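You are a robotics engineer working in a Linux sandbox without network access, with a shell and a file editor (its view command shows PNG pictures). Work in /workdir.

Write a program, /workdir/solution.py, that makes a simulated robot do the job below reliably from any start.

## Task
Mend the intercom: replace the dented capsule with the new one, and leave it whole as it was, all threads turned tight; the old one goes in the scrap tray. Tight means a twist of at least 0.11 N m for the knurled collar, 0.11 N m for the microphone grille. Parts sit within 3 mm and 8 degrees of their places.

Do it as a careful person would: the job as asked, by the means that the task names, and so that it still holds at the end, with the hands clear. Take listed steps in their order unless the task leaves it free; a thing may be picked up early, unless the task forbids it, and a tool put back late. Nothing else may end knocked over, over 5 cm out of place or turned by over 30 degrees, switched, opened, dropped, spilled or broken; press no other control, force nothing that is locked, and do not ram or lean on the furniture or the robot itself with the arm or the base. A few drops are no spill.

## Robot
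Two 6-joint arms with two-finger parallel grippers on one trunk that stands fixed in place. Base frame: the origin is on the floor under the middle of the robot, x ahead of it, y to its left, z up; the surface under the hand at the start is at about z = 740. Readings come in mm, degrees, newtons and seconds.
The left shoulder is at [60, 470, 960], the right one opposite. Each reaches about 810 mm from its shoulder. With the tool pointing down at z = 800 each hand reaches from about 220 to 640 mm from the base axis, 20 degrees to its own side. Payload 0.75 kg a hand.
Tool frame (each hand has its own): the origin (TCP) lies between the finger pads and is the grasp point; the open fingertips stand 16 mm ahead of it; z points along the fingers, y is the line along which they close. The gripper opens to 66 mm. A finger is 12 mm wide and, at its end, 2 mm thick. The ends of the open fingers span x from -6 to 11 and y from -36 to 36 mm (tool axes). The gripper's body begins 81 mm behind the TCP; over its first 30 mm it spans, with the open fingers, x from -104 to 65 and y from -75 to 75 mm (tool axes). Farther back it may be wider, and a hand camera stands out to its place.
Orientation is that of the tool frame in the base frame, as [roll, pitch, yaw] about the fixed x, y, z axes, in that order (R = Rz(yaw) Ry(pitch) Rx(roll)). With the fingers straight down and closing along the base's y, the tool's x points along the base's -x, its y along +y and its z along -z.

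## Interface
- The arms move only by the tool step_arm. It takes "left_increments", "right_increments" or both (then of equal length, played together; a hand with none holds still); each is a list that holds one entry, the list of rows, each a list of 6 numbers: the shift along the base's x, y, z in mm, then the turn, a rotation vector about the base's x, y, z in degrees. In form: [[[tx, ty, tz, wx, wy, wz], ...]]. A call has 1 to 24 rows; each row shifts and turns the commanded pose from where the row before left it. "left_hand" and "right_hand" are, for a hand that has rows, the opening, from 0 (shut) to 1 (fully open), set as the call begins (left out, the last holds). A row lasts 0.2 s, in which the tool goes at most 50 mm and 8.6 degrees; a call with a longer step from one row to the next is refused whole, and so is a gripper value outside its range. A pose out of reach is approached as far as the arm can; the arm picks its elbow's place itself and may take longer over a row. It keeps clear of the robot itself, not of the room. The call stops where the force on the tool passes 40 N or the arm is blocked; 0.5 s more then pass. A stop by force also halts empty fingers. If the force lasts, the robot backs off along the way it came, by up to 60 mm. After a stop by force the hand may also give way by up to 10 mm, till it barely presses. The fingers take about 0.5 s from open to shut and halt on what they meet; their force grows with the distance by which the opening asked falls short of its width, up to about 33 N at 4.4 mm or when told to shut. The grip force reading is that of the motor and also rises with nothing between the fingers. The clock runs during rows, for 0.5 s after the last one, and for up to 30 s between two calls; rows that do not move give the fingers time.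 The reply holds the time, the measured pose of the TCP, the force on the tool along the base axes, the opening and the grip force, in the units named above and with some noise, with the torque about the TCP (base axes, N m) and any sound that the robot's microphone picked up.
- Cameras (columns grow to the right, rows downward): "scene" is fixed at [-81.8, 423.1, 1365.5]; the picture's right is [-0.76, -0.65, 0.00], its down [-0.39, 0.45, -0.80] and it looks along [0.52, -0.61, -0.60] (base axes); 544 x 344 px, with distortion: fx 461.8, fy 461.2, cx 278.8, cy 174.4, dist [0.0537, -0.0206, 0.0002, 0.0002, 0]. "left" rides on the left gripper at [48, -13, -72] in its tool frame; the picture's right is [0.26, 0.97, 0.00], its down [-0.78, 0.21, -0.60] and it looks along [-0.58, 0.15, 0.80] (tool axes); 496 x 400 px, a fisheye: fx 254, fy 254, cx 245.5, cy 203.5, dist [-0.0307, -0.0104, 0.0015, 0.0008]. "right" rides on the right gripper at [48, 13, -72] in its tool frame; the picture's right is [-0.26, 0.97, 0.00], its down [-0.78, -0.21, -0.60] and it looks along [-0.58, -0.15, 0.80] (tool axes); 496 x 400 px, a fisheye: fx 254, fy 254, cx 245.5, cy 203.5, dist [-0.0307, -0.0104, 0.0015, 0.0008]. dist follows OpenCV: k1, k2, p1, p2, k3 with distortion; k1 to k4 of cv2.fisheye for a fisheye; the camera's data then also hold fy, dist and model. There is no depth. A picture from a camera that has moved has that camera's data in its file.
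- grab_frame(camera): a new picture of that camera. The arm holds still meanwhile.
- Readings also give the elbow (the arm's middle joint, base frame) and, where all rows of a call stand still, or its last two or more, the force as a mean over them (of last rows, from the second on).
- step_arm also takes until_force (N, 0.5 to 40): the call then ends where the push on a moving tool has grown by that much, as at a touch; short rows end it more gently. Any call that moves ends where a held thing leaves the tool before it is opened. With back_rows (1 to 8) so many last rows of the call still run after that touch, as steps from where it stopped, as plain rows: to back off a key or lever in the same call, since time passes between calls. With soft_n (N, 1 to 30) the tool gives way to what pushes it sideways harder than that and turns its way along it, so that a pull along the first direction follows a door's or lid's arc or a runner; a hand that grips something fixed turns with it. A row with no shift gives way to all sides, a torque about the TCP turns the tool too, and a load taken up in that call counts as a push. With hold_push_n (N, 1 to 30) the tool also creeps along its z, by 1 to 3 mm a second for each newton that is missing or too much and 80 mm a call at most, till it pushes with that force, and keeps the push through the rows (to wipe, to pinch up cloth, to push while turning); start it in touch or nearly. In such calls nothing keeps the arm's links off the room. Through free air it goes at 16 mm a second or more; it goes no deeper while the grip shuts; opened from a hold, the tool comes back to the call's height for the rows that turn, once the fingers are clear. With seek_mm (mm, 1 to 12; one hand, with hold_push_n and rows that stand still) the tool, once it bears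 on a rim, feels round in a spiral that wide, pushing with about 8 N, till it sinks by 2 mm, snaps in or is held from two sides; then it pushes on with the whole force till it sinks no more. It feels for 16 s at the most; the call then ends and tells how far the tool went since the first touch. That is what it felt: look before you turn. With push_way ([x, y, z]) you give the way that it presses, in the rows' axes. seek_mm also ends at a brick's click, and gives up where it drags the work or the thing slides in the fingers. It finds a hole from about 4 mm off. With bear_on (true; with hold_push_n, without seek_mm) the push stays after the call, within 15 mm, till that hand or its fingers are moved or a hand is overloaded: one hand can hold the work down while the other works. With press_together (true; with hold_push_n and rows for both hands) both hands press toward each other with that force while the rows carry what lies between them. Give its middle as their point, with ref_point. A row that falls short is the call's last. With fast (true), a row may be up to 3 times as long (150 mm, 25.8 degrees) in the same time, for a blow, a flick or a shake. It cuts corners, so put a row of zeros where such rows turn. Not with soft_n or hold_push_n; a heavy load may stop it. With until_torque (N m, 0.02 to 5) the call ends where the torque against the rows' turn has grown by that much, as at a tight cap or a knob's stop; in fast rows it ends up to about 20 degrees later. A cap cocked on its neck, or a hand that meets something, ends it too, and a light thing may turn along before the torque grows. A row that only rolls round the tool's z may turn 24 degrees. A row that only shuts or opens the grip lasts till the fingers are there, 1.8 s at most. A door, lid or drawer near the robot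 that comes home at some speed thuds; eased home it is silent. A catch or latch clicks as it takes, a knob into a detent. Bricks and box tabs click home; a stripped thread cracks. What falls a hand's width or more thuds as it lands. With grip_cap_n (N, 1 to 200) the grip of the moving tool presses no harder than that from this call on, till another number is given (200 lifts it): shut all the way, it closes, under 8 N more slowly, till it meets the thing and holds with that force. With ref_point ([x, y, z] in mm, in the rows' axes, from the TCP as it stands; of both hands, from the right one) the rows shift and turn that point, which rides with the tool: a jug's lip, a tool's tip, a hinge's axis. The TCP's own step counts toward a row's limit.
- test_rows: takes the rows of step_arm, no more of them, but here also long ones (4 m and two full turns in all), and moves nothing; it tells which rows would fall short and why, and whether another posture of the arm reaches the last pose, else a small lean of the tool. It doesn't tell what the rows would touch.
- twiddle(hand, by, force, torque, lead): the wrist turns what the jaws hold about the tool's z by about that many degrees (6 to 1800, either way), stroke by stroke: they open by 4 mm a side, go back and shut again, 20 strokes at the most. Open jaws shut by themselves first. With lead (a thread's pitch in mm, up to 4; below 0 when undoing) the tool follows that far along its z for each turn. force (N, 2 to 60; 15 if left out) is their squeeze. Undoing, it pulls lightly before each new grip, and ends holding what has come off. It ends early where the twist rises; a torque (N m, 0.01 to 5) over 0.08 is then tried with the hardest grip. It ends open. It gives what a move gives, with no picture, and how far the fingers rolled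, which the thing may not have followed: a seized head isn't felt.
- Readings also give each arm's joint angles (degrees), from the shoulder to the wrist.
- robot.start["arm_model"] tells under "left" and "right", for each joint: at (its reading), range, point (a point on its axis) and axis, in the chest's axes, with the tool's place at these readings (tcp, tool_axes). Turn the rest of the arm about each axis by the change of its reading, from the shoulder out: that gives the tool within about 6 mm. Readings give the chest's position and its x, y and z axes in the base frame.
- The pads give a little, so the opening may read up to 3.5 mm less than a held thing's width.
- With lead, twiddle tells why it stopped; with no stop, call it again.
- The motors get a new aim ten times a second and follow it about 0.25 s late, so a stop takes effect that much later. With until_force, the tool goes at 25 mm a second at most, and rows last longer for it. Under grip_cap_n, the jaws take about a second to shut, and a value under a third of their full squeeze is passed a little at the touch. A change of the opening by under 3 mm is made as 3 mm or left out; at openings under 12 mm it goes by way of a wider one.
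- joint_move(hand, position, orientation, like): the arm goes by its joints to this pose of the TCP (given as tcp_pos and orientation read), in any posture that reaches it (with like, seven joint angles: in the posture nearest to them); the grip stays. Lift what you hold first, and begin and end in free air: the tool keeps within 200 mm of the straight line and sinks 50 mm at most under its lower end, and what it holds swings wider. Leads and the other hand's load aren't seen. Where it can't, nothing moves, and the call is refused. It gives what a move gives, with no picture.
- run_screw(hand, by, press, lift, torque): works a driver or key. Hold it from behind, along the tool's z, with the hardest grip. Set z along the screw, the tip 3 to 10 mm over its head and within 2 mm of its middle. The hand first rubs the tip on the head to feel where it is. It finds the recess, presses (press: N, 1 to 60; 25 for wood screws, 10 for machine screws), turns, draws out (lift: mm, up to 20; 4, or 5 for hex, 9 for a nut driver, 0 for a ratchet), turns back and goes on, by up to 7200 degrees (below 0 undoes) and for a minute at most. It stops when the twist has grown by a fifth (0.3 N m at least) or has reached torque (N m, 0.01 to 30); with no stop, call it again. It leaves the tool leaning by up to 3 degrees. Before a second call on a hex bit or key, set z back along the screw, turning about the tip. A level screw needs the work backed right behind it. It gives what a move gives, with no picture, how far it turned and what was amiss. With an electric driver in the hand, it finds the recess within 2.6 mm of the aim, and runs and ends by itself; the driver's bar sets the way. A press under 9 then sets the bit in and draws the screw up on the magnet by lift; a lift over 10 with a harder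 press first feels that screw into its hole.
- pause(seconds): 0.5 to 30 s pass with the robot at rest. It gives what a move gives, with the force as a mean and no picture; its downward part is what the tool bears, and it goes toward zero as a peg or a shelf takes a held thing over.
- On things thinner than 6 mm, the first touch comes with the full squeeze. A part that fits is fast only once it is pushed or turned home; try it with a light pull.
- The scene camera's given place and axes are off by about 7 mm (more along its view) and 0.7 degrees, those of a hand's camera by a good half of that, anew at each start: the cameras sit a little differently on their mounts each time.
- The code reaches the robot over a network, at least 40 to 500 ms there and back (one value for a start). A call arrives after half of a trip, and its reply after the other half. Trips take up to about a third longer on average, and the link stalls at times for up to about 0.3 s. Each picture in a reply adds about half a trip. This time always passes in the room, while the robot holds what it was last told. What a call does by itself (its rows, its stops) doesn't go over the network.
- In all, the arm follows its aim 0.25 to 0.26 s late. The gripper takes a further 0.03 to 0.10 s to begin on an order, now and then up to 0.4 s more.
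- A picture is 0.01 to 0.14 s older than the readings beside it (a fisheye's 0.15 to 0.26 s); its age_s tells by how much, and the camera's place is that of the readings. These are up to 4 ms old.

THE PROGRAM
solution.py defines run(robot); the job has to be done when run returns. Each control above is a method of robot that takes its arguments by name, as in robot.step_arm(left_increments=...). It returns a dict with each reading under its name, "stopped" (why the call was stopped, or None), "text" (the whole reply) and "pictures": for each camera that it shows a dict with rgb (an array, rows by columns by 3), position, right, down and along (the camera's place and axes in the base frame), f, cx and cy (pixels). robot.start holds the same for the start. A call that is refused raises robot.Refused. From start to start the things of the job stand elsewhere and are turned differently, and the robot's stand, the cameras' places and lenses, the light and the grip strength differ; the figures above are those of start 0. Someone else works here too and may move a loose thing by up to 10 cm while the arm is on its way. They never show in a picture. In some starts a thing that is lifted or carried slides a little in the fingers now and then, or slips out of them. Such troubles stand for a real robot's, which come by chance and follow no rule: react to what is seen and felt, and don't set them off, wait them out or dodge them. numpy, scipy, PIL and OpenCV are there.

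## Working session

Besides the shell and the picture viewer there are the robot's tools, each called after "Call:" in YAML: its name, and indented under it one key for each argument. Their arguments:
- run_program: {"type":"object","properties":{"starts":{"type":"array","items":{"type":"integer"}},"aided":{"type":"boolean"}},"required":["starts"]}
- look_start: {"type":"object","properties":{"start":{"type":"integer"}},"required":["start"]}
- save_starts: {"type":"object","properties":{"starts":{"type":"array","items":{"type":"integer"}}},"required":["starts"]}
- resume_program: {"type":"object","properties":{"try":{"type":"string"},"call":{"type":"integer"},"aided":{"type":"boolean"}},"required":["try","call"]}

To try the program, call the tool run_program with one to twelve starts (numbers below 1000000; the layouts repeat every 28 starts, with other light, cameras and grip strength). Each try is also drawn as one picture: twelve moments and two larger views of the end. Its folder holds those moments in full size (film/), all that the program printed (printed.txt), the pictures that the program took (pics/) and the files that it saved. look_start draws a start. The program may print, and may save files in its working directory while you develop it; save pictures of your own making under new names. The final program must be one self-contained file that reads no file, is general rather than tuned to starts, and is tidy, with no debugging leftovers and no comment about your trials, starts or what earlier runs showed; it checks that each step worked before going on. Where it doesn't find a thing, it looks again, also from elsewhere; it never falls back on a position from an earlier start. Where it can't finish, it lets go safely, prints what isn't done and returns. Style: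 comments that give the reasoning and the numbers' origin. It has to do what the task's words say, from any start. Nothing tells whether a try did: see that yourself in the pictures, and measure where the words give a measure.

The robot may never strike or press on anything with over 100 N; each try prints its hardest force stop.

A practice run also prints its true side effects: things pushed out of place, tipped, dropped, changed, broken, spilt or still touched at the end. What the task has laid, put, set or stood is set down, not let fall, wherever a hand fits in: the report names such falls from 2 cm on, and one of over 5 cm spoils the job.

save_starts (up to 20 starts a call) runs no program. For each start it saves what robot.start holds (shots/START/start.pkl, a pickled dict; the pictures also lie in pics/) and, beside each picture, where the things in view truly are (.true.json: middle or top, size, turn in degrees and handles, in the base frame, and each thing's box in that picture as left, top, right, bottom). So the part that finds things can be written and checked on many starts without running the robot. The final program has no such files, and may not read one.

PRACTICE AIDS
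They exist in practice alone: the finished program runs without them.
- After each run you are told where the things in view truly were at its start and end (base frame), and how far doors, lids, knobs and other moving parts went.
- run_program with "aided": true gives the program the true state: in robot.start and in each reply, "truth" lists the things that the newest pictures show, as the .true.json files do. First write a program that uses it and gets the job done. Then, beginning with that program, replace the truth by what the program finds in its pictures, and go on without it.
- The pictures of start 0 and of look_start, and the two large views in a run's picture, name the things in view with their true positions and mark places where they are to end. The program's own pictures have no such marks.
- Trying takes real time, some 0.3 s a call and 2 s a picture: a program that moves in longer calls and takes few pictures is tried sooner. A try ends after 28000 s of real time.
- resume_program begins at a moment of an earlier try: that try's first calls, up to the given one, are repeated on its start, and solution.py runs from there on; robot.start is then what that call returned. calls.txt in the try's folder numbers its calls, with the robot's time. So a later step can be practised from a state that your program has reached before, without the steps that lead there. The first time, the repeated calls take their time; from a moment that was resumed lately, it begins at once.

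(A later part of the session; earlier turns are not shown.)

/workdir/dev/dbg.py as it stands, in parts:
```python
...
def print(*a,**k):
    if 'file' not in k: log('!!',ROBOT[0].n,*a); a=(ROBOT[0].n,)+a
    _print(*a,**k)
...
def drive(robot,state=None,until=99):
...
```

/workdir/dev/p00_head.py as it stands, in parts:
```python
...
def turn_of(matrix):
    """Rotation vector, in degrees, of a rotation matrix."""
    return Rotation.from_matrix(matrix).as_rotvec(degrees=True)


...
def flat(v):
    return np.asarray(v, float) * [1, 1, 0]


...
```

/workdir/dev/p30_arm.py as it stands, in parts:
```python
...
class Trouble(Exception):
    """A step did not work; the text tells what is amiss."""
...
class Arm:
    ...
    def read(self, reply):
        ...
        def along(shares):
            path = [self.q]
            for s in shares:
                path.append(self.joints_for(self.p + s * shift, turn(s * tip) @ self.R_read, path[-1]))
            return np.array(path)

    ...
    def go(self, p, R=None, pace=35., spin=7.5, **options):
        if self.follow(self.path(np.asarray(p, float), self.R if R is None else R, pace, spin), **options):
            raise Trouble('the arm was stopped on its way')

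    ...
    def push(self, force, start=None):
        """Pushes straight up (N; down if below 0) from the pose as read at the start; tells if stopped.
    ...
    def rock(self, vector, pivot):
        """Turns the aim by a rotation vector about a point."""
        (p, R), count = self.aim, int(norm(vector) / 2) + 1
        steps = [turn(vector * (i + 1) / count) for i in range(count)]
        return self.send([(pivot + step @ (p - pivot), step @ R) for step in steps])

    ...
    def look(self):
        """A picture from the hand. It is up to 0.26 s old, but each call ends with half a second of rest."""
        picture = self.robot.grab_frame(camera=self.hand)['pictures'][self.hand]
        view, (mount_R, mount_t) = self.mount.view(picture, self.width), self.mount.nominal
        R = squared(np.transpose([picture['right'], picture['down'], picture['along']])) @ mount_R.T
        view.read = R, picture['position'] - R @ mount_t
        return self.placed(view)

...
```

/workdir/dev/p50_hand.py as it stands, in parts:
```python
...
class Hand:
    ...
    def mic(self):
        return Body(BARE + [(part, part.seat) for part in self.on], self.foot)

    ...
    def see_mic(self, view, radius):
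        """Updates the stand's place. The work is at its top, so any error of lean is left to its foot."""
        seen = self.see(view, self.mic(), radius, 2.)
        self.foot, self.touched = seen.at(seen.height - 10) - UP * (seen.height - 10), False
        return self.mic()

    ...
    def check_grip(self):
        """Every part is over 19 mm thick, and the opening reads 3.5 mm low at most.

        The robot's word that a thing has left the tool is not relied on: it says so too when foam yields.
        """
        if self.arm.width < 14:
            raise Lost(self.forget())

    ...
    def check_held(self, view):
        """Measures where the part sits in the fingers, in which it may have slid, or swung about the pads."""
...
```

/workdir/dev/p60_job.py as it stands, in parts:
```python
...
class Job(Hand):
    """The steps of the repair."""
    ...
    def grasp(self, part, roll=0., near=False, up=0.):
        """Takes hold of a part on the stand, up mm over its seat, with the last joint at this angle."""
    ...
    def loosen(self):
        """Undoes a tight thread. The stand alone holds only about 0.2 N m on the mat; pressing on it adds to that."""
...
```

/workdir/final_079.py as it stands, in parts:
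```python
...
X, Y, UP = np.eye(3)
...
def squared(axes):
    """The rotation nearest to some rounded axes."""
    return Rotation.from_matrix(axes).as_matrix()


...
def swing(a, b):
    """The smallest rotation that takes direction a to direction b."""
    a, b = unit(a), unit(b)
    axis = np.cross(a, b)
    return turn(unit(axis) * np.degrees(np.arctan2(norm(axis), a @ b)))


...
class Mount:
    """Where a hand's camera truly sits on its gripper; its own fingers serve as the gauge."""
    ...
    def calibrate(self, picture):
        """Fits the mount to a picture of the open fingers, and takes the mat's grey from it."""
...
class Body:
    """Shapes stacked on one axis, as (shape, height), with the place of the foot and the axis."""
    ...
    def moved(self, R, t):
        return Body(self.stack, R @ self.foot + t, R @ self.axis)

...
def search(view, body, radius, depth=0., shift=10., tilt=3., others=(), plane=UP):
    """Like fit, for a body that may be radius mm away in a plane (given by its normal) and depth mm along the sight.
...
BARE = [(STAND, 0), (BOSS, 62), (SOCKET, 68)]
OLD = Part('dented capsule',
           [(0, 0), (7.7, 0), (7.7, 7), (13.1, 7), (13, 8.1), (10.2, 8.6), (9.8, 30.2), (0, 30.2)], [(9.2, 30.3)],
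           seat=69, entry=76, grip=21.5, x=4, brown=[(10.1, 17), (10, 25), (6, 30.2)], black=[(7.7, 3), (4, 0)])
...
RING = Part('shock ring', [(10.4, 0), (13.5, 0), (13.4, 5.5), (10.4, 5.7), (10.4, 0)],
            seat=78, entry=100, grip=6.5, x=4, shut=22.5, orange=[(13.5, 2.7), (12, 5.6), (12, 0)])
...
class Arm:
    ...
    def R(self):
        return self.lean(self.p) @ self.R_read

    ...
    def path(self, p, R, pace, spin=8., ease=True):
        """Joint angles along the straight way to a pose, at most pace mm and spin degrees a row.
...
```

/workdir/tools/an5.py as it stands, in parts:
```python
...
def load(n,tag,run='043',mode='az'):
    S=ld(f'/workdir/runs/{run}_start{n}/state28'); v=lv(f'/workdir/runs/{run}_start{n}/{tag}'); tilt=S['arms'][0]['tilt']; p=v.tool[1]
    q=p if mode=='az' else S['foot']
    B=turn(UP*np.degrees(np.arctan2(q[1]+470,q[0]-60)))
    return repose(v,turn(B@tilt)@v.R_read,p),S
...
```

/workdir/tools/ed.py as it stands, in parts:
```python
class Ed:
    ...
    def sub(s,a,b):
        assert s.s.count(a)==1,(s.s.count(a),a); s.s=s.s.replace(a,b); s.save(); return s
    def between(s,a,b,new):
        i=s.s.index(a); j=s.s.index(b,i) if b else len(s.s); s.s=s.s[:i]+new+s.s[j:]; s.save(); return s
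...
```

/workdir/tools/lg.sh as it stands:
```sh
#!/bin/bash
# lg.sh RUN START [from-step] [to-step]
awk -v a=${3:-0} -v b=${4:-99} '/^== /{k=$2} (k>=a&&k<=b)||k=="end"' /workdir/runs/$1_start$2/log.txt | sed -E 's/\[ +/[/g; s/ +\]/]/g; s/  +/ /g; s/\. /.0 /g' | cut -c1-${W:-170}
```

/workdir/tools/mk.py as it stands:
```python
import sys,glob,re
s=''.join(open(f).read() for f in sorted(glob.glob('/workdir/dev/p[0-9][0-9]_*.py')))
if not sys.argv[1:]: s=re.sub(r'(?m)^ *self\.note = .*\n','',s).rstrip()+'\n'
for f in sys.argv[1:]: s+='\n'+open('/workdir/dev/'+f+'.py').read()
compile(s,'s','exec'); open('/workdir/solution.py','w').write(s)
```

View /tmp/w/sheet.png

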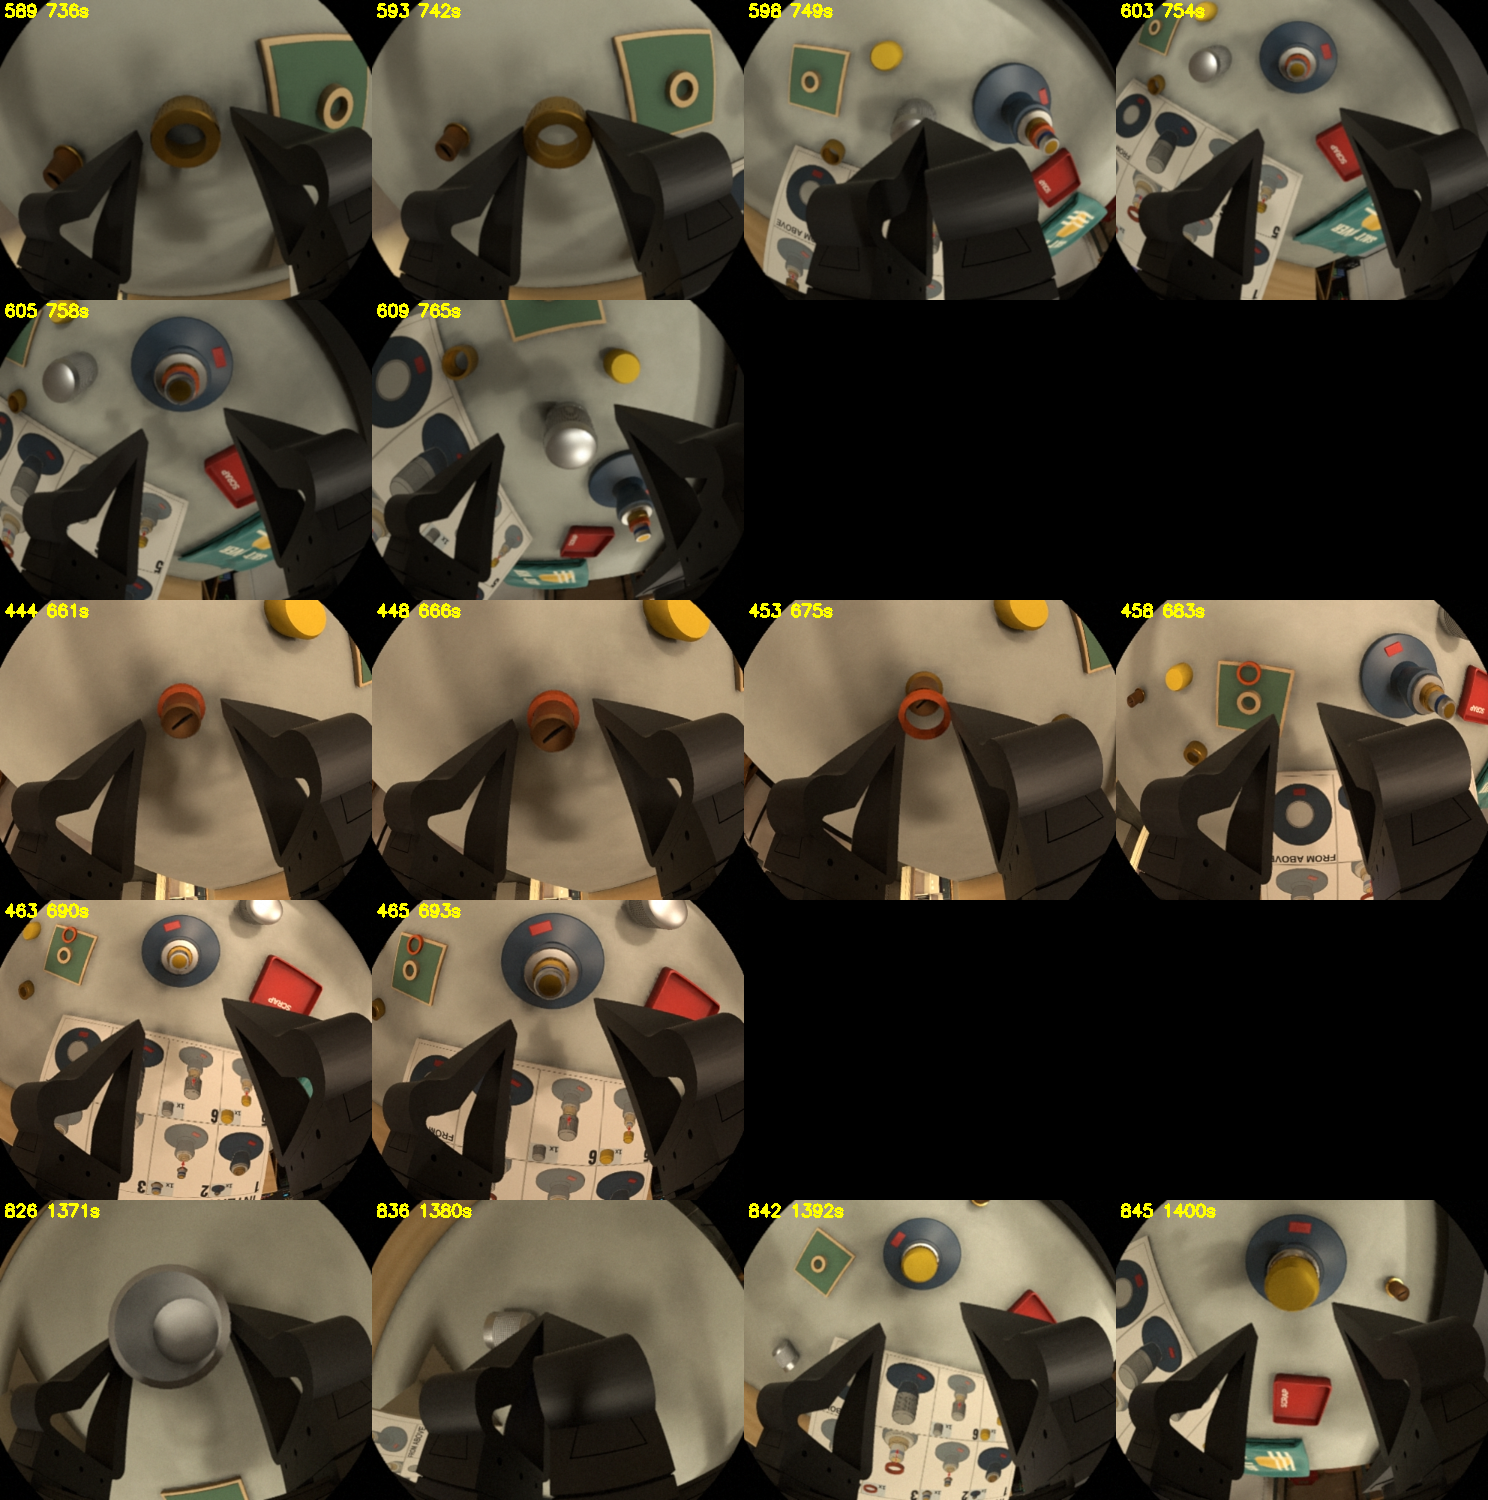

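```bash
cd /workdir; cat > dev/go7.py <<'EOF'
def run(robot): drive(robot, until=7)
EOF
python3 tools/mk.py dbg go7; grep -n "self.note" dev/p*.py; grep -h -A28 "^== 6" runs/078_start2*/log.txt | grep -E "lift|pop" | cut -c1-120 | head -40
```

```text
dev/p50_hand.py:172:        self.note = 'sit', part.name, seen.foot - self.foot - UP * part.seat, seen.support, seen.match
dev/p50_hand.py:288:        self.note = seen, swung, self.held
dev/p60_job.py:155:        self.note = arm.p[2] - start[2], seen.foot[2] - foot[2], seen.support
dev/p60_job.py:258:            self.note = 'short', arm.p[2] - p[2] + 1.8
dev/p60_job.py:262:                self.note = 'stirred', arm.p[2] - p[2] + 1.8
dev/p60_job.py:415:        self.note = 'tray', share, tray[0] - self.tray[0]
dev/p60_job.py:441:        self.note = 'scrapped', *[x for b in found[:1] for x in (b.middle, b.match)]
   >> 401 step_arm heard: pop
  406 lift [11.2  0.1] 0.90
   >> 242 step_arm heard: pop
  247 lift [ 9.9 -0.2] 0.94
   >> 238 step_arm heard: pop
  243 lift [7.9 0. ] 0.96
   >> 260 step_arm heard: pop
  265 lift [8.1 0.1] 0.94
   >> 244 step_arm heard: pop
  249 lift [9.8 0.2] 0.96
   >> 477 step_arm heard: pop
  482 lift [11.4  0.1] 0.94
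   >> 487 step_arm heard: pop
  492 lift [11.3 -0.1] 0.89
   >> 237 step_arm heard: pop
  242 lift [11.1 -0.4] 0.90
   >> 233 step_arm heard: pop
  238 lift [ 7.4 -0.1] 0.97
   >> 257 step_arm heard: pop
  262 lift [9.4 0.1] 0.96
   >> 304 step_arm heard: pop
  309 lift [11.5 -0.3] 0.89
   >> 551 step_arm heard: pop
  556 lift [14.8  0.2] 0.91
  605 inspect pop fi [ 469.  -154.8  748.7] -> [ 469.  -155.3  749.8] tilt 0 gap -1 0.97 [pop fil 468 -152 751 y-116 t0]
```

Call:
run_program:
  starts: [250]
  aided: true

```text
start 250: the program ran to its end; ended at 509 s after 283 calls; force stops 0; side effects: none; picture: runs/080_start250/film.png
truly, at the start (base frame, mm): intercom microphone middle [347.0, 4.0, 778.0], turned -168.0 degrees; new capsule middle [392.0, -170.0, 763.0], turned 8.0 degrees; microphone grille middle [347.0, 4.0, 831.0], turned -168.0 degrees; scrap tray top [375.0, 229.0, 744.0], turned -105.0 degrees; capsule board middle [425.0, -202.0, 748.0], turned -88.0 degrees; scrap tray middle [375.0, 229.0, 751.0], turned -105.0 degrees; intercom leaflet middle [611.0, -88.0, 873.0], turned -96.0 degrees
truly, at the end (base frame, mm): intercom microphone middle [347.0, 6.0, 778.0], turned -168.0 degrees; shock ring middle [382.0, -381.0, 752.0], turned 149.0 degrees; pop filter middle [320.0, -232.0, 751.0], turned 176.0 degrees; new capsule middle [392.0, -170.0, 763.0], turned 8.0 degrees; knurled collar middle [380.0, -292.0, 750.0], turned -119.0 degrees; microphone grille middle [292.0, -142.0, 768.0], turned -95.0 degrees; dented capsule middle [382.0, -382.0, 755.0], turned 150.0 degrees; scrap tray top [375.0, 229.0, 744.0], turned -105.0 degrees; capsule board middle [425.0, -202.0, 748.0], turned -88.0 degrees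; intercom leaflet middle [611.0, -88.0, 873.0], turned -96.0 degrees; scrap tray middle [375.0, 229.0, 751.0], turned -105.0 degrees; t-shirt middle [548.0, 455.0, 751.0], its own corners (two of the hem, then the upper outer ends) [[705.0, 501.0, 749.0], [705.0, 409.0, 750.0], [603.0, 355.0, 750.0], [603.0, 556.0, 750.0]], the middle of its top edge [731.0, 455.0, 742.0], 29% lying open
283 done 283 508
```

```bash
cd /workdir; W=200 tools/lg.sh 080 250 6 6 | head -30; grep -h " lift " runs/07[2-8]_start*/log.txt | sed -E 's/\[ +/[/; s/ +\]/]/' | awk '{gsub(/[\[\]]/,""); d=$3-$4; printf "%d\n", d+100.5-100}' | sort -n | uniq -c
cat > /tmp/w/l250.py <<'EOF'
import sys, json; sys.path.insert(0,'/workdir')
from final_079 import *
def pic(n):
    p=f'/workdir/runs/079_start250/pics/{n}_right'
    j=json.load(open(p+'.json')); j['rgb']=cv2.imread(p+'.png')[...,::-1].copy(); return j
m=Mount('right'); m.calibrate(pic('000'))
def view(n,w,L=np.eye(3)):
    j=pic(n); v=m.view(j,w); R=squared(np.transpose([j['right'],j['down'],j['along']]))@m.nominal[0].T
    p=np.array(j['position'])-R@m.nominal[1]; R=L@R; v.tool=R,p; v.R,v.t=R@m.R,R@m.t+p; return v
np.set_printoptions(precision=1,suppress=True)
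full=BARE+[(OLD,69),(RING,78)]
v=view('310',43); b=search(v,Body(full,[347,4,740]),30,20,tilt=3); print(b.foot,b.axis*100,b.support)
L=swing(b.axis,UP)
v=view('319',43,L); b=search(v,Body(full,[347,6,740]),12,12,tilt=1); print('319',v.tool[1],b.foot,b.axis*100,b.support)
foot=b.foot; p0=v.tool[1]
held=Body([(OLD,0),(RING,9)],foot+69*UP).moved(v.tool[0].T,-v.tool[0].T@p0); held=Body(held.stack,held.foot*[1,0,1],held.axis*[1,0,1]); print('held',held.foot)
for n in ('367','370','378','384'):
    v=view(n,19,L); p=v.tool[1]; others=[held.moved(*v.tool)]
    print(n,'moved',p-p0)
    for share in (0,.25,.5,.75,1):
        s=search(v,Body(BARE,foot+share*(p-p0)),3,tilt=2,others=others); print('   ',share,s.foot-foot,s.axis*100,round(s.support,2),round(s.match,2))
EOF
python3 /tmp/w/l250.py
```

```text
== 6 take off the dented capsule call 230 t 426 [interco 347 4 778 y-168 t0]
 235 see mic [346.0 6.3 739.3] d [0.7 1.0 0.] tilt [-0.2 0.6] 0.80 0.80
 241 see mic [346.3 6.5 739.5] d [-0.4 -0.2 0.2] tilt [0.0 0.1] 0.80 0.77
 244 see mic [346.4 6.6 739.6] d [0.1 0.2 0.1] tilt [-0.0 0.1] 0.78 0.74
 246 shut dented+shock [4.1 -0.0 31.6] w 18.2 p [348.0 9.7 840.6] q [-1.2 75.3 -2.]
 247 push 4 False [349.4 9.7 842.8] F [-0.9 -0.7 -6.3]
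 255 push 4 False [349.6 9.7 843.3] F [-2.5 -4.2 -13.3]
 >> 257 step_arm heard: pop
 262 lift [13.2 -0.1] 0.91
 264 held dented+shock [3.8 0.0 31.6] 0.2 w 18.2 <[-0.3 0.2 -0.] 0 0.71 0.63> <[-0.8 0.2 0.6] -1 0.73 0.64> [dented 352 8 846 y-168 t0]
 264 see mic [346.3 8.5 739.6] d [0.5 2.0 0.] tilt [-0.1 0.7] 0.92 0.81
 choose of 330 cost 0+0 [383.6 -379.0 771.1] yaw 16 lean -0 side 0
 269 held dented+shock [3.4 0.0 33.7] 0.2 w 18.0 <[-0.4 0.1 2.2] 0 0.76 0.76> <[0.4 -0.0 2.9] 4 0.78 0.77> [dented 377 -382 772 y149 t2]
 279 feel True 783.1->773.8 of 765.3 0.7/2 0.2/2 1.1/2 0.7/2 0.9/2 0.3/3 1.1/6 lat [0.3 -0.6]
 282 let go dented+shock [381.1 -380.1 740.1] [0.0 0.]
== end 283 508.2 [interco 347 6 778 y-168 t0] [shock r 382 -381 752 y149 t0] [pop fil 320 -232 751 y176 t0] [new cap 392 -170 763 y8 t0] [knurled 380 -292 750 y-119 t0] [microph 292 -142 768 y-95 t0] 
!! 283 done 283 508
      1 -8
      2 4
      2 5
      2 6
      4 7
      8 8
     21 9
     32 10
     60 11
     49 12
     29 13
     17 14
     10 15
[348.9   4.7 739.3] [ -1.5   0.1 100. ] 0.8104026845637584
319 [347.2   7.6 840.9] [345.9   4.9 739.3] [ -0.8  -0.6 100. ] 0.8024861878453039
held [ 3.  -0.  32.6]
367 moved [ 2.3  5.2 11.1]
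    0 [0.4 3.8 1.1] [ -0.2  -1.2 100. ] 0.4 0.55
    0.25 [ 2.   3.2 11.2] [ -0.8  -0.5 100. ] 0.96 0.82
    0.5 [ 2.   3.2 11.2] [ -0.7  -0.5 100. ] 0.95 0.81
    0.75 [ 2.   3.2 11.2] [ -0.7  -0.5 100. ] 0.95 0.81
    1 [ 2.   3.2 11.2] [ -0.7  -0.5 100. ] 0.95 0.81
370 moved [1.5 4.1 7. ]
    0 [-0.   0.2  7.2] [  0.3   1.4 100. ] 0.94 0.83
    0.25 [-0.   0.2  7.2] [  0.3   1.4 100. ] 0.95 0.83
    0.5 [-0.   0.2  7.2] [  0.4   1.4 100. ] 0.95 0.83
    0.75 [-0.   0.2  7.2] [  0.5   1.3 100. ] 0.95 0.83
    1 [-0.   0.2  7.2] [  0.5   1.3 100. ] 0.95 0.83
378 moved [  21.7 -243.3   21.3]
    0 [0. 0. 0.] [  0.   0. 100.] 0.0 0.0
    0.25 [  5.4 -60.8   5.3] [  0.   0. 100.] 0.0 0.0
    0.5 [  13.3 -125.2   10.1] [ -0.1   0.  100. ] 0.04 0.0
    0.75 [  11.6 -184.4    9. ] [ -0.4  -0.1 100. ] 0.18 0.19
    1 [  16.9 -247.2   23.1] [  2.    1.6 100. ] 0.85 0.8
384 moved [ -9.3 -14.2 104.9]
    0 [ 0.7 -1.6 -4.3] [  1.2  -0.3 100. ] 0.19 0.31
    0.25 [-4.3 -3.9 23.5] [ -0.5   0.2 100. ] 0.18 0.32
    0.5 [ -1.5 -10.8  53.4] [ -0.4   0.9 100. ] 0.23 0.38
    0.75 [-10.4 -10.9  83.4] [-1.6 -2.9 99.9] 0.35 0.49
    1 [ -7.4 -12.8 106.1] [-4.2 -3.4 99.9] 0.88 0.81
```

```bash
cd /workdir; cat > tools/pull.py <<'EOF'
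import glob,re,sys,collections
rows=[]
for f in sorted(glob.glob('/workdir/runs/*_start*/log.txt')):
    run=f.split('/')[3]
    if run[:3]<(sys.argv[1] if sys.argv[1:] else '050'): continue
    t=open(f).read()
    m=re.search(r'== \d+ take off the dented capsule.*?(?=\n== |\Z)',t,re.S)
    if not m: continue
    out=[];z0=None;n0=None
    for l in m.group(0).split('\n'):
        l=re.sub(r'\[ +','[',l)
        if ' shut dented' in l: z0=float(re.search(r' p \[(.*?)\]',l).group(1).split()[2]); out.append('|')
        elif ' push ' in l and z0:
            w=l.split(); z=float(re.search(r'\[(.*?)\]',l).group(1).split()[2]); n0=int(w[0]); out.append(f'{w[2]}N:{z-z0:.1f}')
        elif 'heard: pop' in l and n0: out.append(f'pop+{int(l.split()[1])-n0}')
        elif ' lift ' in l: out.append('L'+re.search(r'\[(.*?)\]',l).group(0))
    rows.append((run,out))
c=collections.Counter(sum('N:' in x for x in o) for r,o in rows); print(sorted(c.items()))
for r,o in rows:
    if sum('N:' in x for x in o)>=int(sys.argv[2] if sys.argv[2:] else 2): print(r,' '.join(o))
EOF
python3 tools/pull.py 050 2; python3 tools/pull.py 077 0 | tail -26
```

```text
[(0, 6), (1, 122), (2, 2), (6, 3), (10, 1)]
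061_start17 | 4N:1.9 4N:2.6 7N:5.2 7N:8.1 7N:11.1 L[0.2 0.7] | 4N:0.2 pop+1 L[9.7 -0.2]
065_start15 | 4N:1.3 4N:2.2 7N:3.9 7N:6.2 7N:8.6 L[2.6 9.9] pop+12 | 4N:2.0 4N:6.2 7N:17.5 7N:25.9 7N:36.2 L[12.9 -0.5]
069_start45 | 4N:1.5 4N:2.3 7N:3.6 7N:6.3 7N:8.9 L[0.2 8.7] | 4N:0.1 pop+3 L[11.  -0.2]
072_start94 | 4N:0.1 4N:2.2 pop+2 L[10.5 -0.5]
074_start127 | 4N:0.7 4N:2.0 7N:4.2 7N:6.9 7N:10.1 L[3.1 12.4] | 4N:0.1 pop+1 L[11.5  0.1]
080_start250 | 4N:2.2 4N:2.7 pop+2 L[13.2 -0.1]
[(1, 24), (2, 1)]
077_start212 | 4N:0.1 pop+1 L[11.3 -0. ]
077_start213 | 4N:0.4 pop+2 L[10.3 -0.1]
077_start214 | 4N:0.0 pop+1 L[11.6 -0.3]
077_start215 | 4N:0.0 pop+1 L[9.7 0.1]
077_start216 | 4N:0.1 pop+1 L[11.3 -0. ]
077_start217 | 4N:0.0 pop+1 L[10.6 -0. ]
077_start218 | 4N:0.1 pop+3 L[7.1 -0.2]
077_start219 | 4N:9.1 L[8.2 0.3]
077_start220 | 4N:0.1 pop+1 L[11.9 -0. ]
077_start221 | 4N:0.1 pop+1 L[11.1 -0.1]
077_start222 | 4N:0.1 pop+1 L[15.1 -0.2]
077_start223 | 4N:0.9 pop+1 L[10.6  0.1]
078_start221 | 4N:0.1 pop+1 L[11.2  0.1]
078_start224 | 4N:0.6 pop+2 L[9.9 -0.2]
078_start225 | 4N:2.6 L[7.9 0. ]
078_start226 | 4N:2.0 L[8.1 0.1]
078_start227 | 4N:0.0 pop+1 L[9.8 0.2]
078_start229 | 4N:0.2 pop+1 L[11.4  0.1]
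078_start230 | 4N:0.1 pop+1 L[11.3 -0.1]
078_start232 | 4N:0.1 pop+1 L[11.1 -0.4]
078_start234 | 4N:0.0 pop+1 L[7.4 -0.1]
078_start235 | 4N:0.1 pop+2 L[9.4 0.1]
078_start236 | 4N:0.1 pop+1 L[11.5 -0.3]
078_start237 | 4N:0.2 pop+1 L[14.8  0.2]
080_start250 | 4N:2.2 4N:2.7 pop+2 L[13.2 -0.1]
```

```bash
cd /workdir; cp -r dev dev_old10; ls dev; cat tools/ed.py; ls runs/080_start250/*.pkl runs/074_start127/step6*.pkl runs/069_start45/step6*.pkl runs/065_start15/step6*.pkl 2>&1; grep -h " lift " runs/07[2-8]_start*/log.txt | sed -E 's/\[ +/[/; s/ +\]/]/' | awk '{gsub(/[\[\]]/,""); if ($4>0.6||$4<-0.8||$3<6.5||$5<0.75) print}'; sed -n 138,215p dev/p60_job.py
```

```text
b1.py
b10.py
b11.py
b2.py
b3.py
b4.py
b5.py
b6.py
b7.py
b8.py
b9.py
dbg.py
e1.py
e2.py
e3.py
e4.py
e5.py
e6.py
e7.py
e8.py
e9.py
go.py
go1.py
go7.py
lib0.py
lib1.py
p00_head.py
p10_view.py
p15_mount.py
p20_shape.py
p25_parts.py
p30_arm.py
p40_scene.py
p50_hand.py
p60_job.py
x1.py
x10.py
x11.py
x12.py
x13.py
x14.py
x15.py
x2.py
x3.py
x4.py
x5.py
x6.py
x7.py
x8.py
x9.py
xlib.py
class Ed:
    def __init__(s,name):
        import glob; s.f=glob.glob(f'/workdir/dev/{name}*.py')[0]; s.s=open(s.f).read()
    def sub(s,a,b):
        assert s.s.count(a)==1,(s.s.count(a),a); s.s=s.s.replace(a,b); s.save(); return s
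    def between(s,a,b,new):
        i=s.s.index(a); j=s.s.index(b,i) if b else len(s.s); s.s=s.s[:i]+new+s.s[j:]; s.save(); return s
    def save(s): open(s.f,'w').write(s.s)
ls: cannot access 'runs/074_start127/step6*.pkl': No such file or directory
ls: cannot access 'runs/069_start45/step6*.pkl': No such file or directory
ls: cannot access 'runs/065_start15/step6*.pkl': No such file or directory
runs/080_start250/step0_0.pkl
runs/080_start250/step1_36.pkl
runs/080_start250/step2_50.pkl
runs/080_start250/step3_50.pkl
runs/080_start250/step4_122.pkl
runs/080_start250/step5_163.pkl
runs/080_start250/step6_230.pkl
  84 lift 10.6 -1.2 0.97
  93 lift 6.5 -1.4 0.92
  88 lift 9.  -1.4 0.95
  95 lift 10.8 -1.4 0.92
  96 lift 12.8 -1.9 0.97
  135 lift 4.4 0.2 0.93
  90 lift 10.  -1.5 0.92
  96 lift 10.4 -1.5 0.95
  152 lift 13.1 -1.6 0.92
  97 lift 11.1 -1.5 0.98
  89 lift 9.5 -1.8 0.93
  198 lift 11.9 -0.6 0.74
  77 lift 10.5 -1.6 0.91
  85 lift 10.9 -1.7 0.96
  137 lift 9.6 -1.3 0.95
  512 lift 9.6 -1.6 0.97
  215 lift 9.6 -1.4 0.96
  139 lift 10.2 -1.8 0.96
  136 lift 10.6 -1.8 0.97
  216 lift 11.  -1.7 0.97
  150 lift 12.3 -1.8 0.99
  352 lift 3.1 12.4 0.60
  503 lift 9.1 -1.6 0.93
  208 lift 10.8 -2. 0.91
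  239 lift 10.  -1.6 0.92
  129 lift 10.3 -1.7 0.92
  282 lift 9.3 -1.5 0.94
  149 lift 11.4 -1.9 0.97
  262 lift 8.1 -1.5 0.94
  122 lift 10.5 -1.4 0.92
  230 lift 11.4 -1.7 0.95
  246 lift 11.8 -1.4 0.97
  145 lift 11.9 -1.4 0.99
  286 lift 12.4 -1.8 0.94
  324 lift 4.1 -0.1 0.94
  145 lift 12.  -1.6 0.97
  109 lift 9.9 -1.7 0.94
  145 lift 5.4 0.3 0.95
  219 lift 10.1 -2. 0.93
  125 lift 10.6 -1.5 0.97
  81 lift 8.8 -1.2 0.99
  101 lift 9.8 -1.7 0.87
  100 lift 12.1 -1.7 0.95
  233 lift 8.7 -1.4 0.98
  205 lift 12.8 -1.5 0.96
  88 lift 12.2 -1.7 0.98
  110 lift 9.7 -1.5 0.97
  146 lift 5.3 0.1 0.92
  120 lift 9.1 -1.5 0.96
  155 lift 6.3 0.2 0.96
  246 lift 13.1 -1.4 0.90
  276 lift 9.3 -1.3 0.96
  103 lift 10.3 -1.6 0.94
  96 lift 12.3 -1.6 0.93
  222 lift 11.4 -1.2 0.94
  90 lift 9.1 -1.9 0.97
  87 lift 12.7 -1.4 0.98
  111 lift 10.  -1.5 0.93
  90 lift 8.4 -1.7 0.93
  324 lift 10.7 -1.5 0.96
  345 lift 12.8 -1.6 0.94
  102 lift 11.8 -1.9 0.99
  86 lift 10.7 -1.6 0.87
  89 lift 9.2 -1.8 0.99
  146 lift 10.7 -1.5 0.99
  388 lift 10.1 -1.7 0.96

    def lift_off(self):
        """Lifts the held part clear if it is free.

        Friction in the joints hides the microphone's weight, so the picture has to tell whether
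        the hand has risen from the stand or taken it along.
        """
        arm, start, foot, on = self.arm, self.arm.p, self.foot, self.on
        arm.go(start + 11 * UP, pace=2, learn=0.)
        for degrees in (-12, 12):       # a twist frees what only binds by friction
            arm.rock(degrees * UP, arm.aim[0] + arm.aim[1] @ self.held.foot)
        self.check_grip()
        self.on = [part for part in on if part not in dict(self.held.stack)]
        view = arm.look()
        others = [self.held.moved(*view.tool)]
        seen = max((search(view, self.mic().moved(np.eye(3), share * (arm.p - start)), 3, tilt=2, others=others)
                    for share in (0, 0.5, 1)), key=lambda body: body.support)
        self.note = arm.p[2] - start[2], seen.foot[2] - foot[2], seen.support
        if (arm.p - start)[2] - (seen.foot - foot)[2] < 3.5:
            self.on = on
            arm.go(start, pace=2, learn=0.)
            return False
        arm.go(flat(start) + UP * (foot[2] + self.mic().height + 12 + self.held.foot[2]), pace=5)
        view = arm.look()
        self.check_held(view)
        self.see_mic(view, 4)
        return True

    def loosen(self):
        """Undoes a tight thread. The stand alone holds only about 0.2 N m on the mat; pressing on it adds to that."""
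        arm = self.arm
        start = arm.p, arm.R_read
        for load in (10, 18, 26):
            arm.push(-load, start)
            arm.roll(-60)
            if self.twist(4) > -0.14 or arm.p[2] < start[0][2] - CREEP:
                break
        arm.push(0, start)

    def unscrew(self, part):
        """Turns it off in strokes, and tries a lift after each once the thread should be at its end."""
        arm = self.arm
        for stroke in range(8):
            self.grasp(part, ROLL, stroke > 0)
            if part in self.tight:
                self.loosen()
                self.tight.remove(part)
            arm.roll(-ROLL - arm.q[5])
            self.turned[part] = max(self.turned[part] - 2 * ROLL, 0)
            if not self.turned[part] and self.lift_off():
                return
            self.let_go(0)
        self.tight.add(part)        # the stand has turned along
        raise Trouble(f'the {part.name} does not come off')

    def pull(self):
        """Works the old capsule loose by rocking it under a pull. A pull alone would lift the whole microphone."""
        arm = self.arm
        self.grasp(OLD)
        start = arm.p, arm.R_read
        for force, size in ((4, 2), (4, 3), (7, 3), (7, 4), (7, 5)):
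            arm.push(force, start)
            axis, pivot, now = arm.R[:, 0], arm.aim[0] - 26 * UP, 0
            for goal in (size, -size) * 3:
                if 'pop' not in arm.heard:
                    arm.rock(axis * (goal - now), pivot)
                    now = goal
            arm.rock(axis * -now, pivot)
            if 'pop' in arm.heard:
                break
        if not self.lift_off():
            raise Trouble('the dented capsule does not come out')

    def take_off(self, part):
        """The ring comes off on the old capsule, where it keeps its shape and is easy to take again."""
        if part in self.on:
            if part is OLD:
                self.pull()
```

```bash
cd /workdir; cat > /tmp/w/e1.py <<'EOF'
import sys; sys.path.insert(0,'/workdir/tools')
from ed import Ed
e=Ed('p60')
e.between("    def lift_off(self):","    def loosen(self):",'''    def parted(self, view, start):
        """Whether the hand has risen from the stand since the TCP was at `start`, and not taken it along.

        Friction in the joints hides the microphone's weight, so the picture has to tell.
        """
        risen, others = self.arm.p - start, [self.held.moved(*view.tool)]
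        seen = max((search(view, self.mic().moved(np.eye(3), share * risen), 3, tilt=2, others=others)
                    for share in (0, 0.5, 1)), key=lambda body: body.support)
        self.note = risen[2], seen.foot[2] - self.foot[2], seen.support
        return seen.foot[2] - self.foot[2] < min(risen[2] - 3.5, 3)     # heights are seen to 2 mm from here

    def lift_off(self, start):
        """Lifts the held part clear if it is free. At `start`, the TCP had it on a stand that stood on the table."""
        arm, on = self.arm, self.on
        arm.go(start + 11 * UP, pace=2, learn=0.)
        for degrees in (-12, 12):       # a twist frees what only binds by friction
            arm.rock(degrees * UP, arm.aim[0] + arm.aim[1] @ self.held.foot)
        self.check_grip()
        self.on = [part for part in on if part not in dict(self.held.stack)]
        if self.parted(arm.look(), start):
            # Pads that slide up the part feign a gap, so the stand is looked at once more from higher up.
            arm.go(flat(start) + UP * (self.foot[2] + self.mic().height + 12 + self.held.foot[2]), pace=5)
            view = arm.look()
            self.check_held(view)
            if self.parted(view, start):
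                self.see_mic(view, 4)
                return True
        self.on = on
        arm.go(start, pace=2, learn=0.)
        return False

''')
e.sub("if not self.turned[part] and self.lift_off():","if not self.turned[part] and self.lift_off(arm.p):")
e.sub("""                if not self.lift_off():
                    raise Trouble('the pop""","""                if not self.lift_off(self.arm.p):
                    raise Trouble('the pop""")
e.sub("not in arm.heard and self.lift_off():","not in arm.heard and self.lift_off(arm.p):")
e.sub("""        if not self.lift_off():
            raise Trouble('the dented""","""        if not self.lift_off(start[0]):
            raise Trouble('the dented""")
EOF
python3 /tmp/w/e1.py
cat > dev/x16.py <<'EOF'
def pull(self):
    arm = self.arm
    self.grasp(OLD)
    start = arm.p, arm.R_read
    for force, size in ((0, 2), (0, 3), (0, 4), (0, 5), (2,3)):
        arm.push(force, start)
        log(f'  {arm.robot.n} push',force,False,arm.p,'F',arm.force)
        axis, pivot, now = arm.R[:, 0], arm.aim[0] - 26 * UP, 0
        for goal in (size, -size) * 3:
            if 'pop' not in arm.heard:
                arm.rock(axis * (goal - now), pivot)
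                log('     rock',goal,arm.p-start[0],turn_of(arm.R_read@start[1].T),arm.force,np.round(arm.torque,2).tolist())
                now = goal
        arm.rock(axis * -now, pivot)
        if 'pop' in arm.heard:
            break
    if not self.lift_off(start[0]):
        raise Trouble('the dented capsule does not come out')
Job.pull=pull
EOF
python3 tools/mk.py dbg x16 go7; rm -f runs/07[5-8]_start*/step*.pkl; df -h . | tail -1
```

```text
/dev/vda        252G   20G   62G  24% /
```

Call:
run_program:
  starts: [250,127,45,15,17,94,252,253]
  aided: true

```text
start 250: the program ran to its end; ended at 556 s after 311 calls; force stops 0; side effects: none; picture: runs/081_start250/film.png
truly, at the start (base frame, mm): intercom microphone middle [347.0, 4.0, 778.0], turned -168.0 degrees; new capsule middle [392.0, -170.0, 763.0], turned 8.0 degrees; microphone grille middle [347.0, 4.0, 831.0], turned -168.0 degrees; scrap tray top [375.0, 229.0, 744.0], turned -105.0 degrees; capsule board middle [425.0, -202.0, 748.0], turned -88.0 degrees; scrap tray middle [375.0, 229.0, 751.0], turned -105.0 degrees; intercom leaflet middle [611.0, -88.0, 873.0], turned -96.0 degrees
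truly, at the end (base frame, mm): intercom microphone middle [345.0, -3.0, 778.0], turned -169.0 degrees; shock ring middle [378.0, -382.0, 752.0], turned 148.0 degrees; pop filter middle [323.0, -213.0, 751.0], turned -155.0 degrees; new capsule middle [392.0, -170.0, 763.0], turned 8.0 degrees; knurled collar middle [364.0, -292.0, 750.0], turned -122.0 degrees; microphone grille middle [279.0, -137.0, 768.0], turned -93.0 degrees; dented capsule middle [379.0, -382.0, 755.0], turned 148.0 degrees; scrap tray top [375.0, 229.0, 744.0], turned -105.0 degrees; capsule board middle [425.0, -202.0, 748.0], turned -88.0 degrees; intercom leaflet middle [611.0, -88.0, 873.0], turned -96.0 degrees; scrap tray middle [375.0, 229.0, 751.0], turned -105.0 degrees; t-shirt middle [548.0, 455.0, 751.0], its own corners (two of the hem, then the upper outer ends) [[705.0, 501.0, 749.0], [705.0, 409.0, 750.0], [603.0, 355.0, 750.0], [603.0, 556.0, 750.0]], the middle of its top edge [731.0, 455.0, 742.0], 29% lying open
311 done 311 555

start 127: the program ran to its end; ended at 656 s after 346 calls; force stops 0; side effects: none; picture: runs/081_start127/film.png
truly, at the start (base frame, mm): intercom microphone middle [345.0, -91.0, 778.0], turned -41.0 degrees; new capsule middle [384.0, -234.0, 752.0], turned -111.0 degrees; microphone grille middle [345.0, -91.0, 831.0], turned -41.0 degrees; scrap tray top [448.0, 155.0, 744.0], turned -119.0 degrees; scrap tray middle [448.0, 155.0, 751.0], turned -119.0 degrees; capsule board middle [458.0, -250.0, 748.0], turned -83.0 degrees; intercom leaflet middle [662.0, -98.0, 873.0], turned -95.0 degrees
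truly, at the end (base frame, mm): intercom microphone middle [345.0, -91.0, 778.0], turned -39.0 degrees; shock ring middle [437.0, -354.0, 752.0], turned -75.0 degrees; pop filter middle [456.0, -158.0, 751.0], turned -24.0 degrees; new capsule middle [381.0, -422.0, 755.0], turned 110.0 degrees; knurled collar middle [335.0, -277.0, 750.0], turned 27.0 degrees; microphone grille middle [275.0, -206.0, 768.0], turned -48.0 degrees; dented capsule middle [437.0, -354.0, 755.0], turned -77.0 degrees; scrap tray top [448.0, 155.0, 744.0], turned -119.0 degrees; capsule board middle [458.0, -250.0, 748.0], turned -83.0 degrees; intercom leaflet middle [662.0, -98.0, 873.0], turned -95.0 degrees
346 done 346 655

start 45: the program ran to its end; ended at 450 s after 274 calls; force stops 0; side effects: none; picture: runs/081_start45/film.png
truly, at the start (base frame, mm): intercom microphone middle [433.0, -110.0, 778.0], turned -147.0 degrees; new capsule middle [504.0, -258.0, 755.0], turned -46.0 degrees; microphone grille middle [433.0, -110.0, 831.0], turned -147.0 degrees; scrap tray top [437.0, 67.0, 744.0], turned -99.0 degrees; scrap tray middle [437.0, 67.0, 751.0], turned -99.0 degrees; capsule board middle [464.0, -304.0, 748.0], turned -104.0 degrees; intercom leaflet middle [672.0, -69.0, 873.0], turned -100.0 degrees; t-shirt middle [598.0, 355.0, 751.0], its own corners (two of the hem, then the upper outer ends) [[755.0, 400.0, 749.0], [755.0, 308.0, 750.0], [653.0, 255.0, 750.0], [653.0, 456.0, 750.0]], the middle of its top edge [781.0, 355.0, 742.0], 29% lying open
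truly, at the end (base frame, mm): intercom microphone middle [427.0, -109.0, 778.0], turned -141.0 degrees; shock ring middle [307.0, -6.0, 752.0], turned -129.0 degrees; pop filter middle [319.0, -186.0, 751.0], turned -82.0 degrees; new capsule middle [504.0, -258.0, 755.0], turned -46.0 degrees; knurled collar middle [379.0, -275.0, 750.0], turned -114.0 degrees; microphone grille middle [306.0, -94.0, 768.0], turned -28.0 degrees; dented capsule middle [307.0, -6.0, 755.0], turned -128.0 degrees; scrap tray top [437.0, 67.0, 744.0], turned -99.0 degrees; scrap tray middle [437.0, 67.0, 751.0], turned -99.0 degrees; capsule board middle [464.0, -304.0, 748.0], turned -104.0 degrees; intercom leaflet middle [672.0, -69.0, 873.0], turned -100.0 degrees
274 done 274 450

start 15: the program ran to its end; ended at 507 s after 319 calls; force stops 0; side effects: none; picture: runs/081_start15/film.png
truly, at the start (base frame, mm): intercom microphone middle [345.0, -91.0, 778.0], turned -41.0 degrees; new capsule middle [384.0, -234.0, 752.0], turned -111.0 degrees; microphone grille middle [345.0, -91.0, 831.0], turned -41.0 degrees; scrap tray top [448.0, 155.0, 744.0], turned -119.0 degrees; scrap tray middle [448.0, 155.0, 751.0], turned -119.0 degrees; capsule board middle [458.0, -250.0, 748.0], turned -83.0 degrees; intercom leaflet middle [662.0, -98.0, 873.0], turned -95.0 degrees
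truly, at the end (base frame, mm): intercom microphone middle [345.0, -91.0, 778.0], turned -40.0 degrees; shock ring middle [455.0, -141.0, 752.0], turned -57.0 degrees; pop filter middle [348.0, -307.0, 751.0], turned -64.0 degrees; new capsule middle [397.0, -439.0, 755.0], turned 105.0 degrees; knurled collar middle [440.0, -353.0, 750.0], turned 6.0 degrees; microphone grille middle [307.0, -202.0, 768.0], turned -112.0 degrees; dented capsule middle [455.0, -141.0, 755.0], turned -57.0 degrees; scrap tray top [448.0, 155.0, 744.0], turned -119.0 degrees; capsule board middle [458.0, -250.0, 748.0], turned -83.0 degrees; intercom leaflet middle [662.0, -98.0, 873.0], turned -95.0 degrees; scrap tray middle [448.0, 155.0, 751.0], turned -119.0 degrees
319 done 319 507

start 17: the program ran to its end; ended at 445 s after 300 calls; force stops 0; side effects: none; picture: runs/081_start17/film.png
truly, at the start (base frame, mm): intercom microphone middle [433.0, -110.0, 778.0], turned -147.0 degrees; new capsule middle [504.0, -258.0, 755.0], turned -46.0 degrees; microphone grille middle [433.0, -110.0, 831.0], turned -147.0 degrees; scrap tray top [437.0, 67.0, 744.0], turned -99.0 degrees; scrap tray middle [437.0, 67.0, 751.0], turned -99.0 degrees; capsule board middle [464.0, -304.0, 748.0], turned -104.0 degrees; intercom leaflet middle [672.0, -69.0, 873.0], turned -100.0 degrees
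truly, at the end (base frame, mm): intercom microphone middle [429.0, -111.0, 778.0], turned -142.0 degrees; shock ring middle [363.0, -318.0, 752.0], turned -163.0 degrees; pop filter middle [380.0, -229.0, 751.0], turned 150.0 degrees; new capsule middle [504.0, -258.0, 755.0], turned -46.0 degrees; knurled collar middle [311.0, -151.0, 750.0], turned -3.0 degrees; microphone grille middle [335.0, -36.0, 768.0], turned 31.0 degrees; dented capsule middle [363.0, -318.0, 755.0], turned -163.0 degrees; scrap tray top [437.0, 67.0, 744.0], turned -99.0 degrees; capsule board middle [464.0, -304.0, 748.0], turned -104.0 degrees; intercom leaflet middle [672.0, -69.0, 873.0], turned -100.0 degrees; scrap tray middle [437.0, 67.0, 751.0], turned -99.0 degrees
300 done 300 445

start 94: the program ran to its end; ended at 449 s after 277 calls; force stops 0; side effects: none; picture: runs/081_start94/film.png
truly, at the start (base frame, mm): intercom microphone middle [431.0, -144.0, 778.0], turned -137.0 degrees; new capsule middle [450.0, -328.0, 763.0], turned 128.0 degrees; microphone grille middle [431.0, -144.0, 831.0], turned -137.0 degrees; scrap tray top [430.0, 51.0, 744.0], turned -76.0 degrees; scrap tray middle [430.0, 51.0, 751.0], turned -76.0 degrees; capsule board middle [447.0, -300.0, 748.0], turned -70.0 degrees; intercom leaflet middle [661.0, -96.0, 873.0], turned -81.0 degrees
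truly, at the end (base frame, mm): intercom microphone middle [431.0, -144.0, 778.0], turned -135.0 degrees; shock ring middle [304.0, -2.0, 752.0], turned -108.0 degrees; pop filter middle [349.0, -243.0, 751.0], turned 132.0 degrees; new capsule middle [450.0, -328.0, 763.0], turned 128.0 degrees; knurled collar middle [287.0, -183.0, 750.0], turned -18.0 degrees; microphone grille middle [320.0, -93.0, 768.0], turned -42.0 degrees; dented capsule middle [304.0, -2.0, 755.0], turned -108.0 degrees; scrap tray top [430.0, 51.0, 744.0], turned -76.0 degrees; scrap tray middle [430.0, 51.0, 751.0], turned -76.0 degrees; capsule board middle [447.0, -300.0, 748.0], turned -70.0 degrees; intercom leaflet middle [661.0, -96.0, 873.0], turned -81.0 degrees
277 done 277 449

start 252: the program ran to its end; ended at 407 s after 252 calls; force stops 0; side effects: none; picture: runs/081_start252/film.png
truly, at the start (base frame, mm): intercom microphone middle [346.0, -49.0, 778.0], turned -62.0 degrees; new capsule middle [436.0, -285.0, 763.0], turned -135.0 degrees; microphone grille middle [346.0, -49.0, 831.0], turned -62.0 degrees; scrap tray top [438.0, 122.0, 744.0], turned -115.0 degrees; capsule board middle [421.0, -257.0, 748.0], turned -81.0 degrees; scrap tray middle [438.0, 122.0, 751.0], turned -115.0 degrees; intercom leaflet middle [638.0, -56.0, 873.0], turned -92.0 degrees
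truly, at the end (base frame, mm): intercom microphone middle [344.0, -49.0, 778.0], turned -59.0 degrees; shock ring middle [259.0, -151.0, 752.0], turned -49.0 degrees; pop filter middle [349.0, -182.0, 751.0], turned -102.0 degrees; new capsule middle [436.0, -285.0, 763.0], turned -135.0 degrees; knurled collar middle [383.0, -347.0, 750.0], turned -32.0 degrees; microphone grille middle [439.0, -121.0, 768.0], turned -88.0 degrees; dented capsule middle [259.0, -151.0, 755.0], turned -49.0 degrees; scrap tray top [438.0, 122.0, 744.0], turned -115.0 degrees; capsule board middle [421.0, -257.0, 748.0], turned -81.0 degrees; scrap tray middle [438.0, 122.0, 751.0], turned -115.0 degrees; intercom leaflet middle [638.0, -56.0, 873.0], turned -92.0 degrees
252 done 252 407

start 253: the program ran to its end; ended at 443 s after 281 calls; force stops 0; side effects: none; picture: runs/081_start253/film.png
truly, at the start (base frame, mm): intercom microphone middle [367.0, -116.0, 778.0], turned -90.0 degrees; new capsule middle [405.0, -291.0, 764.0], turned 58.0 degrees; microphone grille middle [367.0, -116.0, 831.0], turned -90.0 degrees; scrap tray top [431.0, 114.0, 744.0], turned -68.0 degrees; scrap tray middle [431.0, 114.0, 751.0], turned -68.0 degrees; capsule board middle [411.0, -267.0, 748.0], turned -102.0 degrees; intercom leaflet middle [675.0, -35.0, 873.0], turned -103.0 degrees
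truly, at the end (base frame, mm): intercom microphone middle [365.0, -121.0, 778.0], turned -91.0 degrees; shock ring middle [256.0, -172.0, 752.0], turned -80.0 degrees; pop filter middle [318.0, -258.0, 751.0], turned -132.0 degrees; new capsule middle [405.0, -291.0, 764.0], turned 58.0 degrees; knurled collar middle [379.0, -380.0, 750.0], turned -43.0 degrees; microphone grille middle [301.0, -4.0, 768.0], turned -28.0 degrees; dented capsule middle [256.0, -172.0, 755.0], turned -80.0 degrees; scrap tray top [431.0, 114.0, 744.0], turned -68.0 degrees; capsule board middle [411.0, -267.0, 748.0], turned -102.0 degrees; scrap tray middle [431.0, 114.0, 751.0], turned -68.0 degrees; intercom leaflet middle [675.0, -35.0, 873.0], turned -103.0 degrees
281 done 281 443
```

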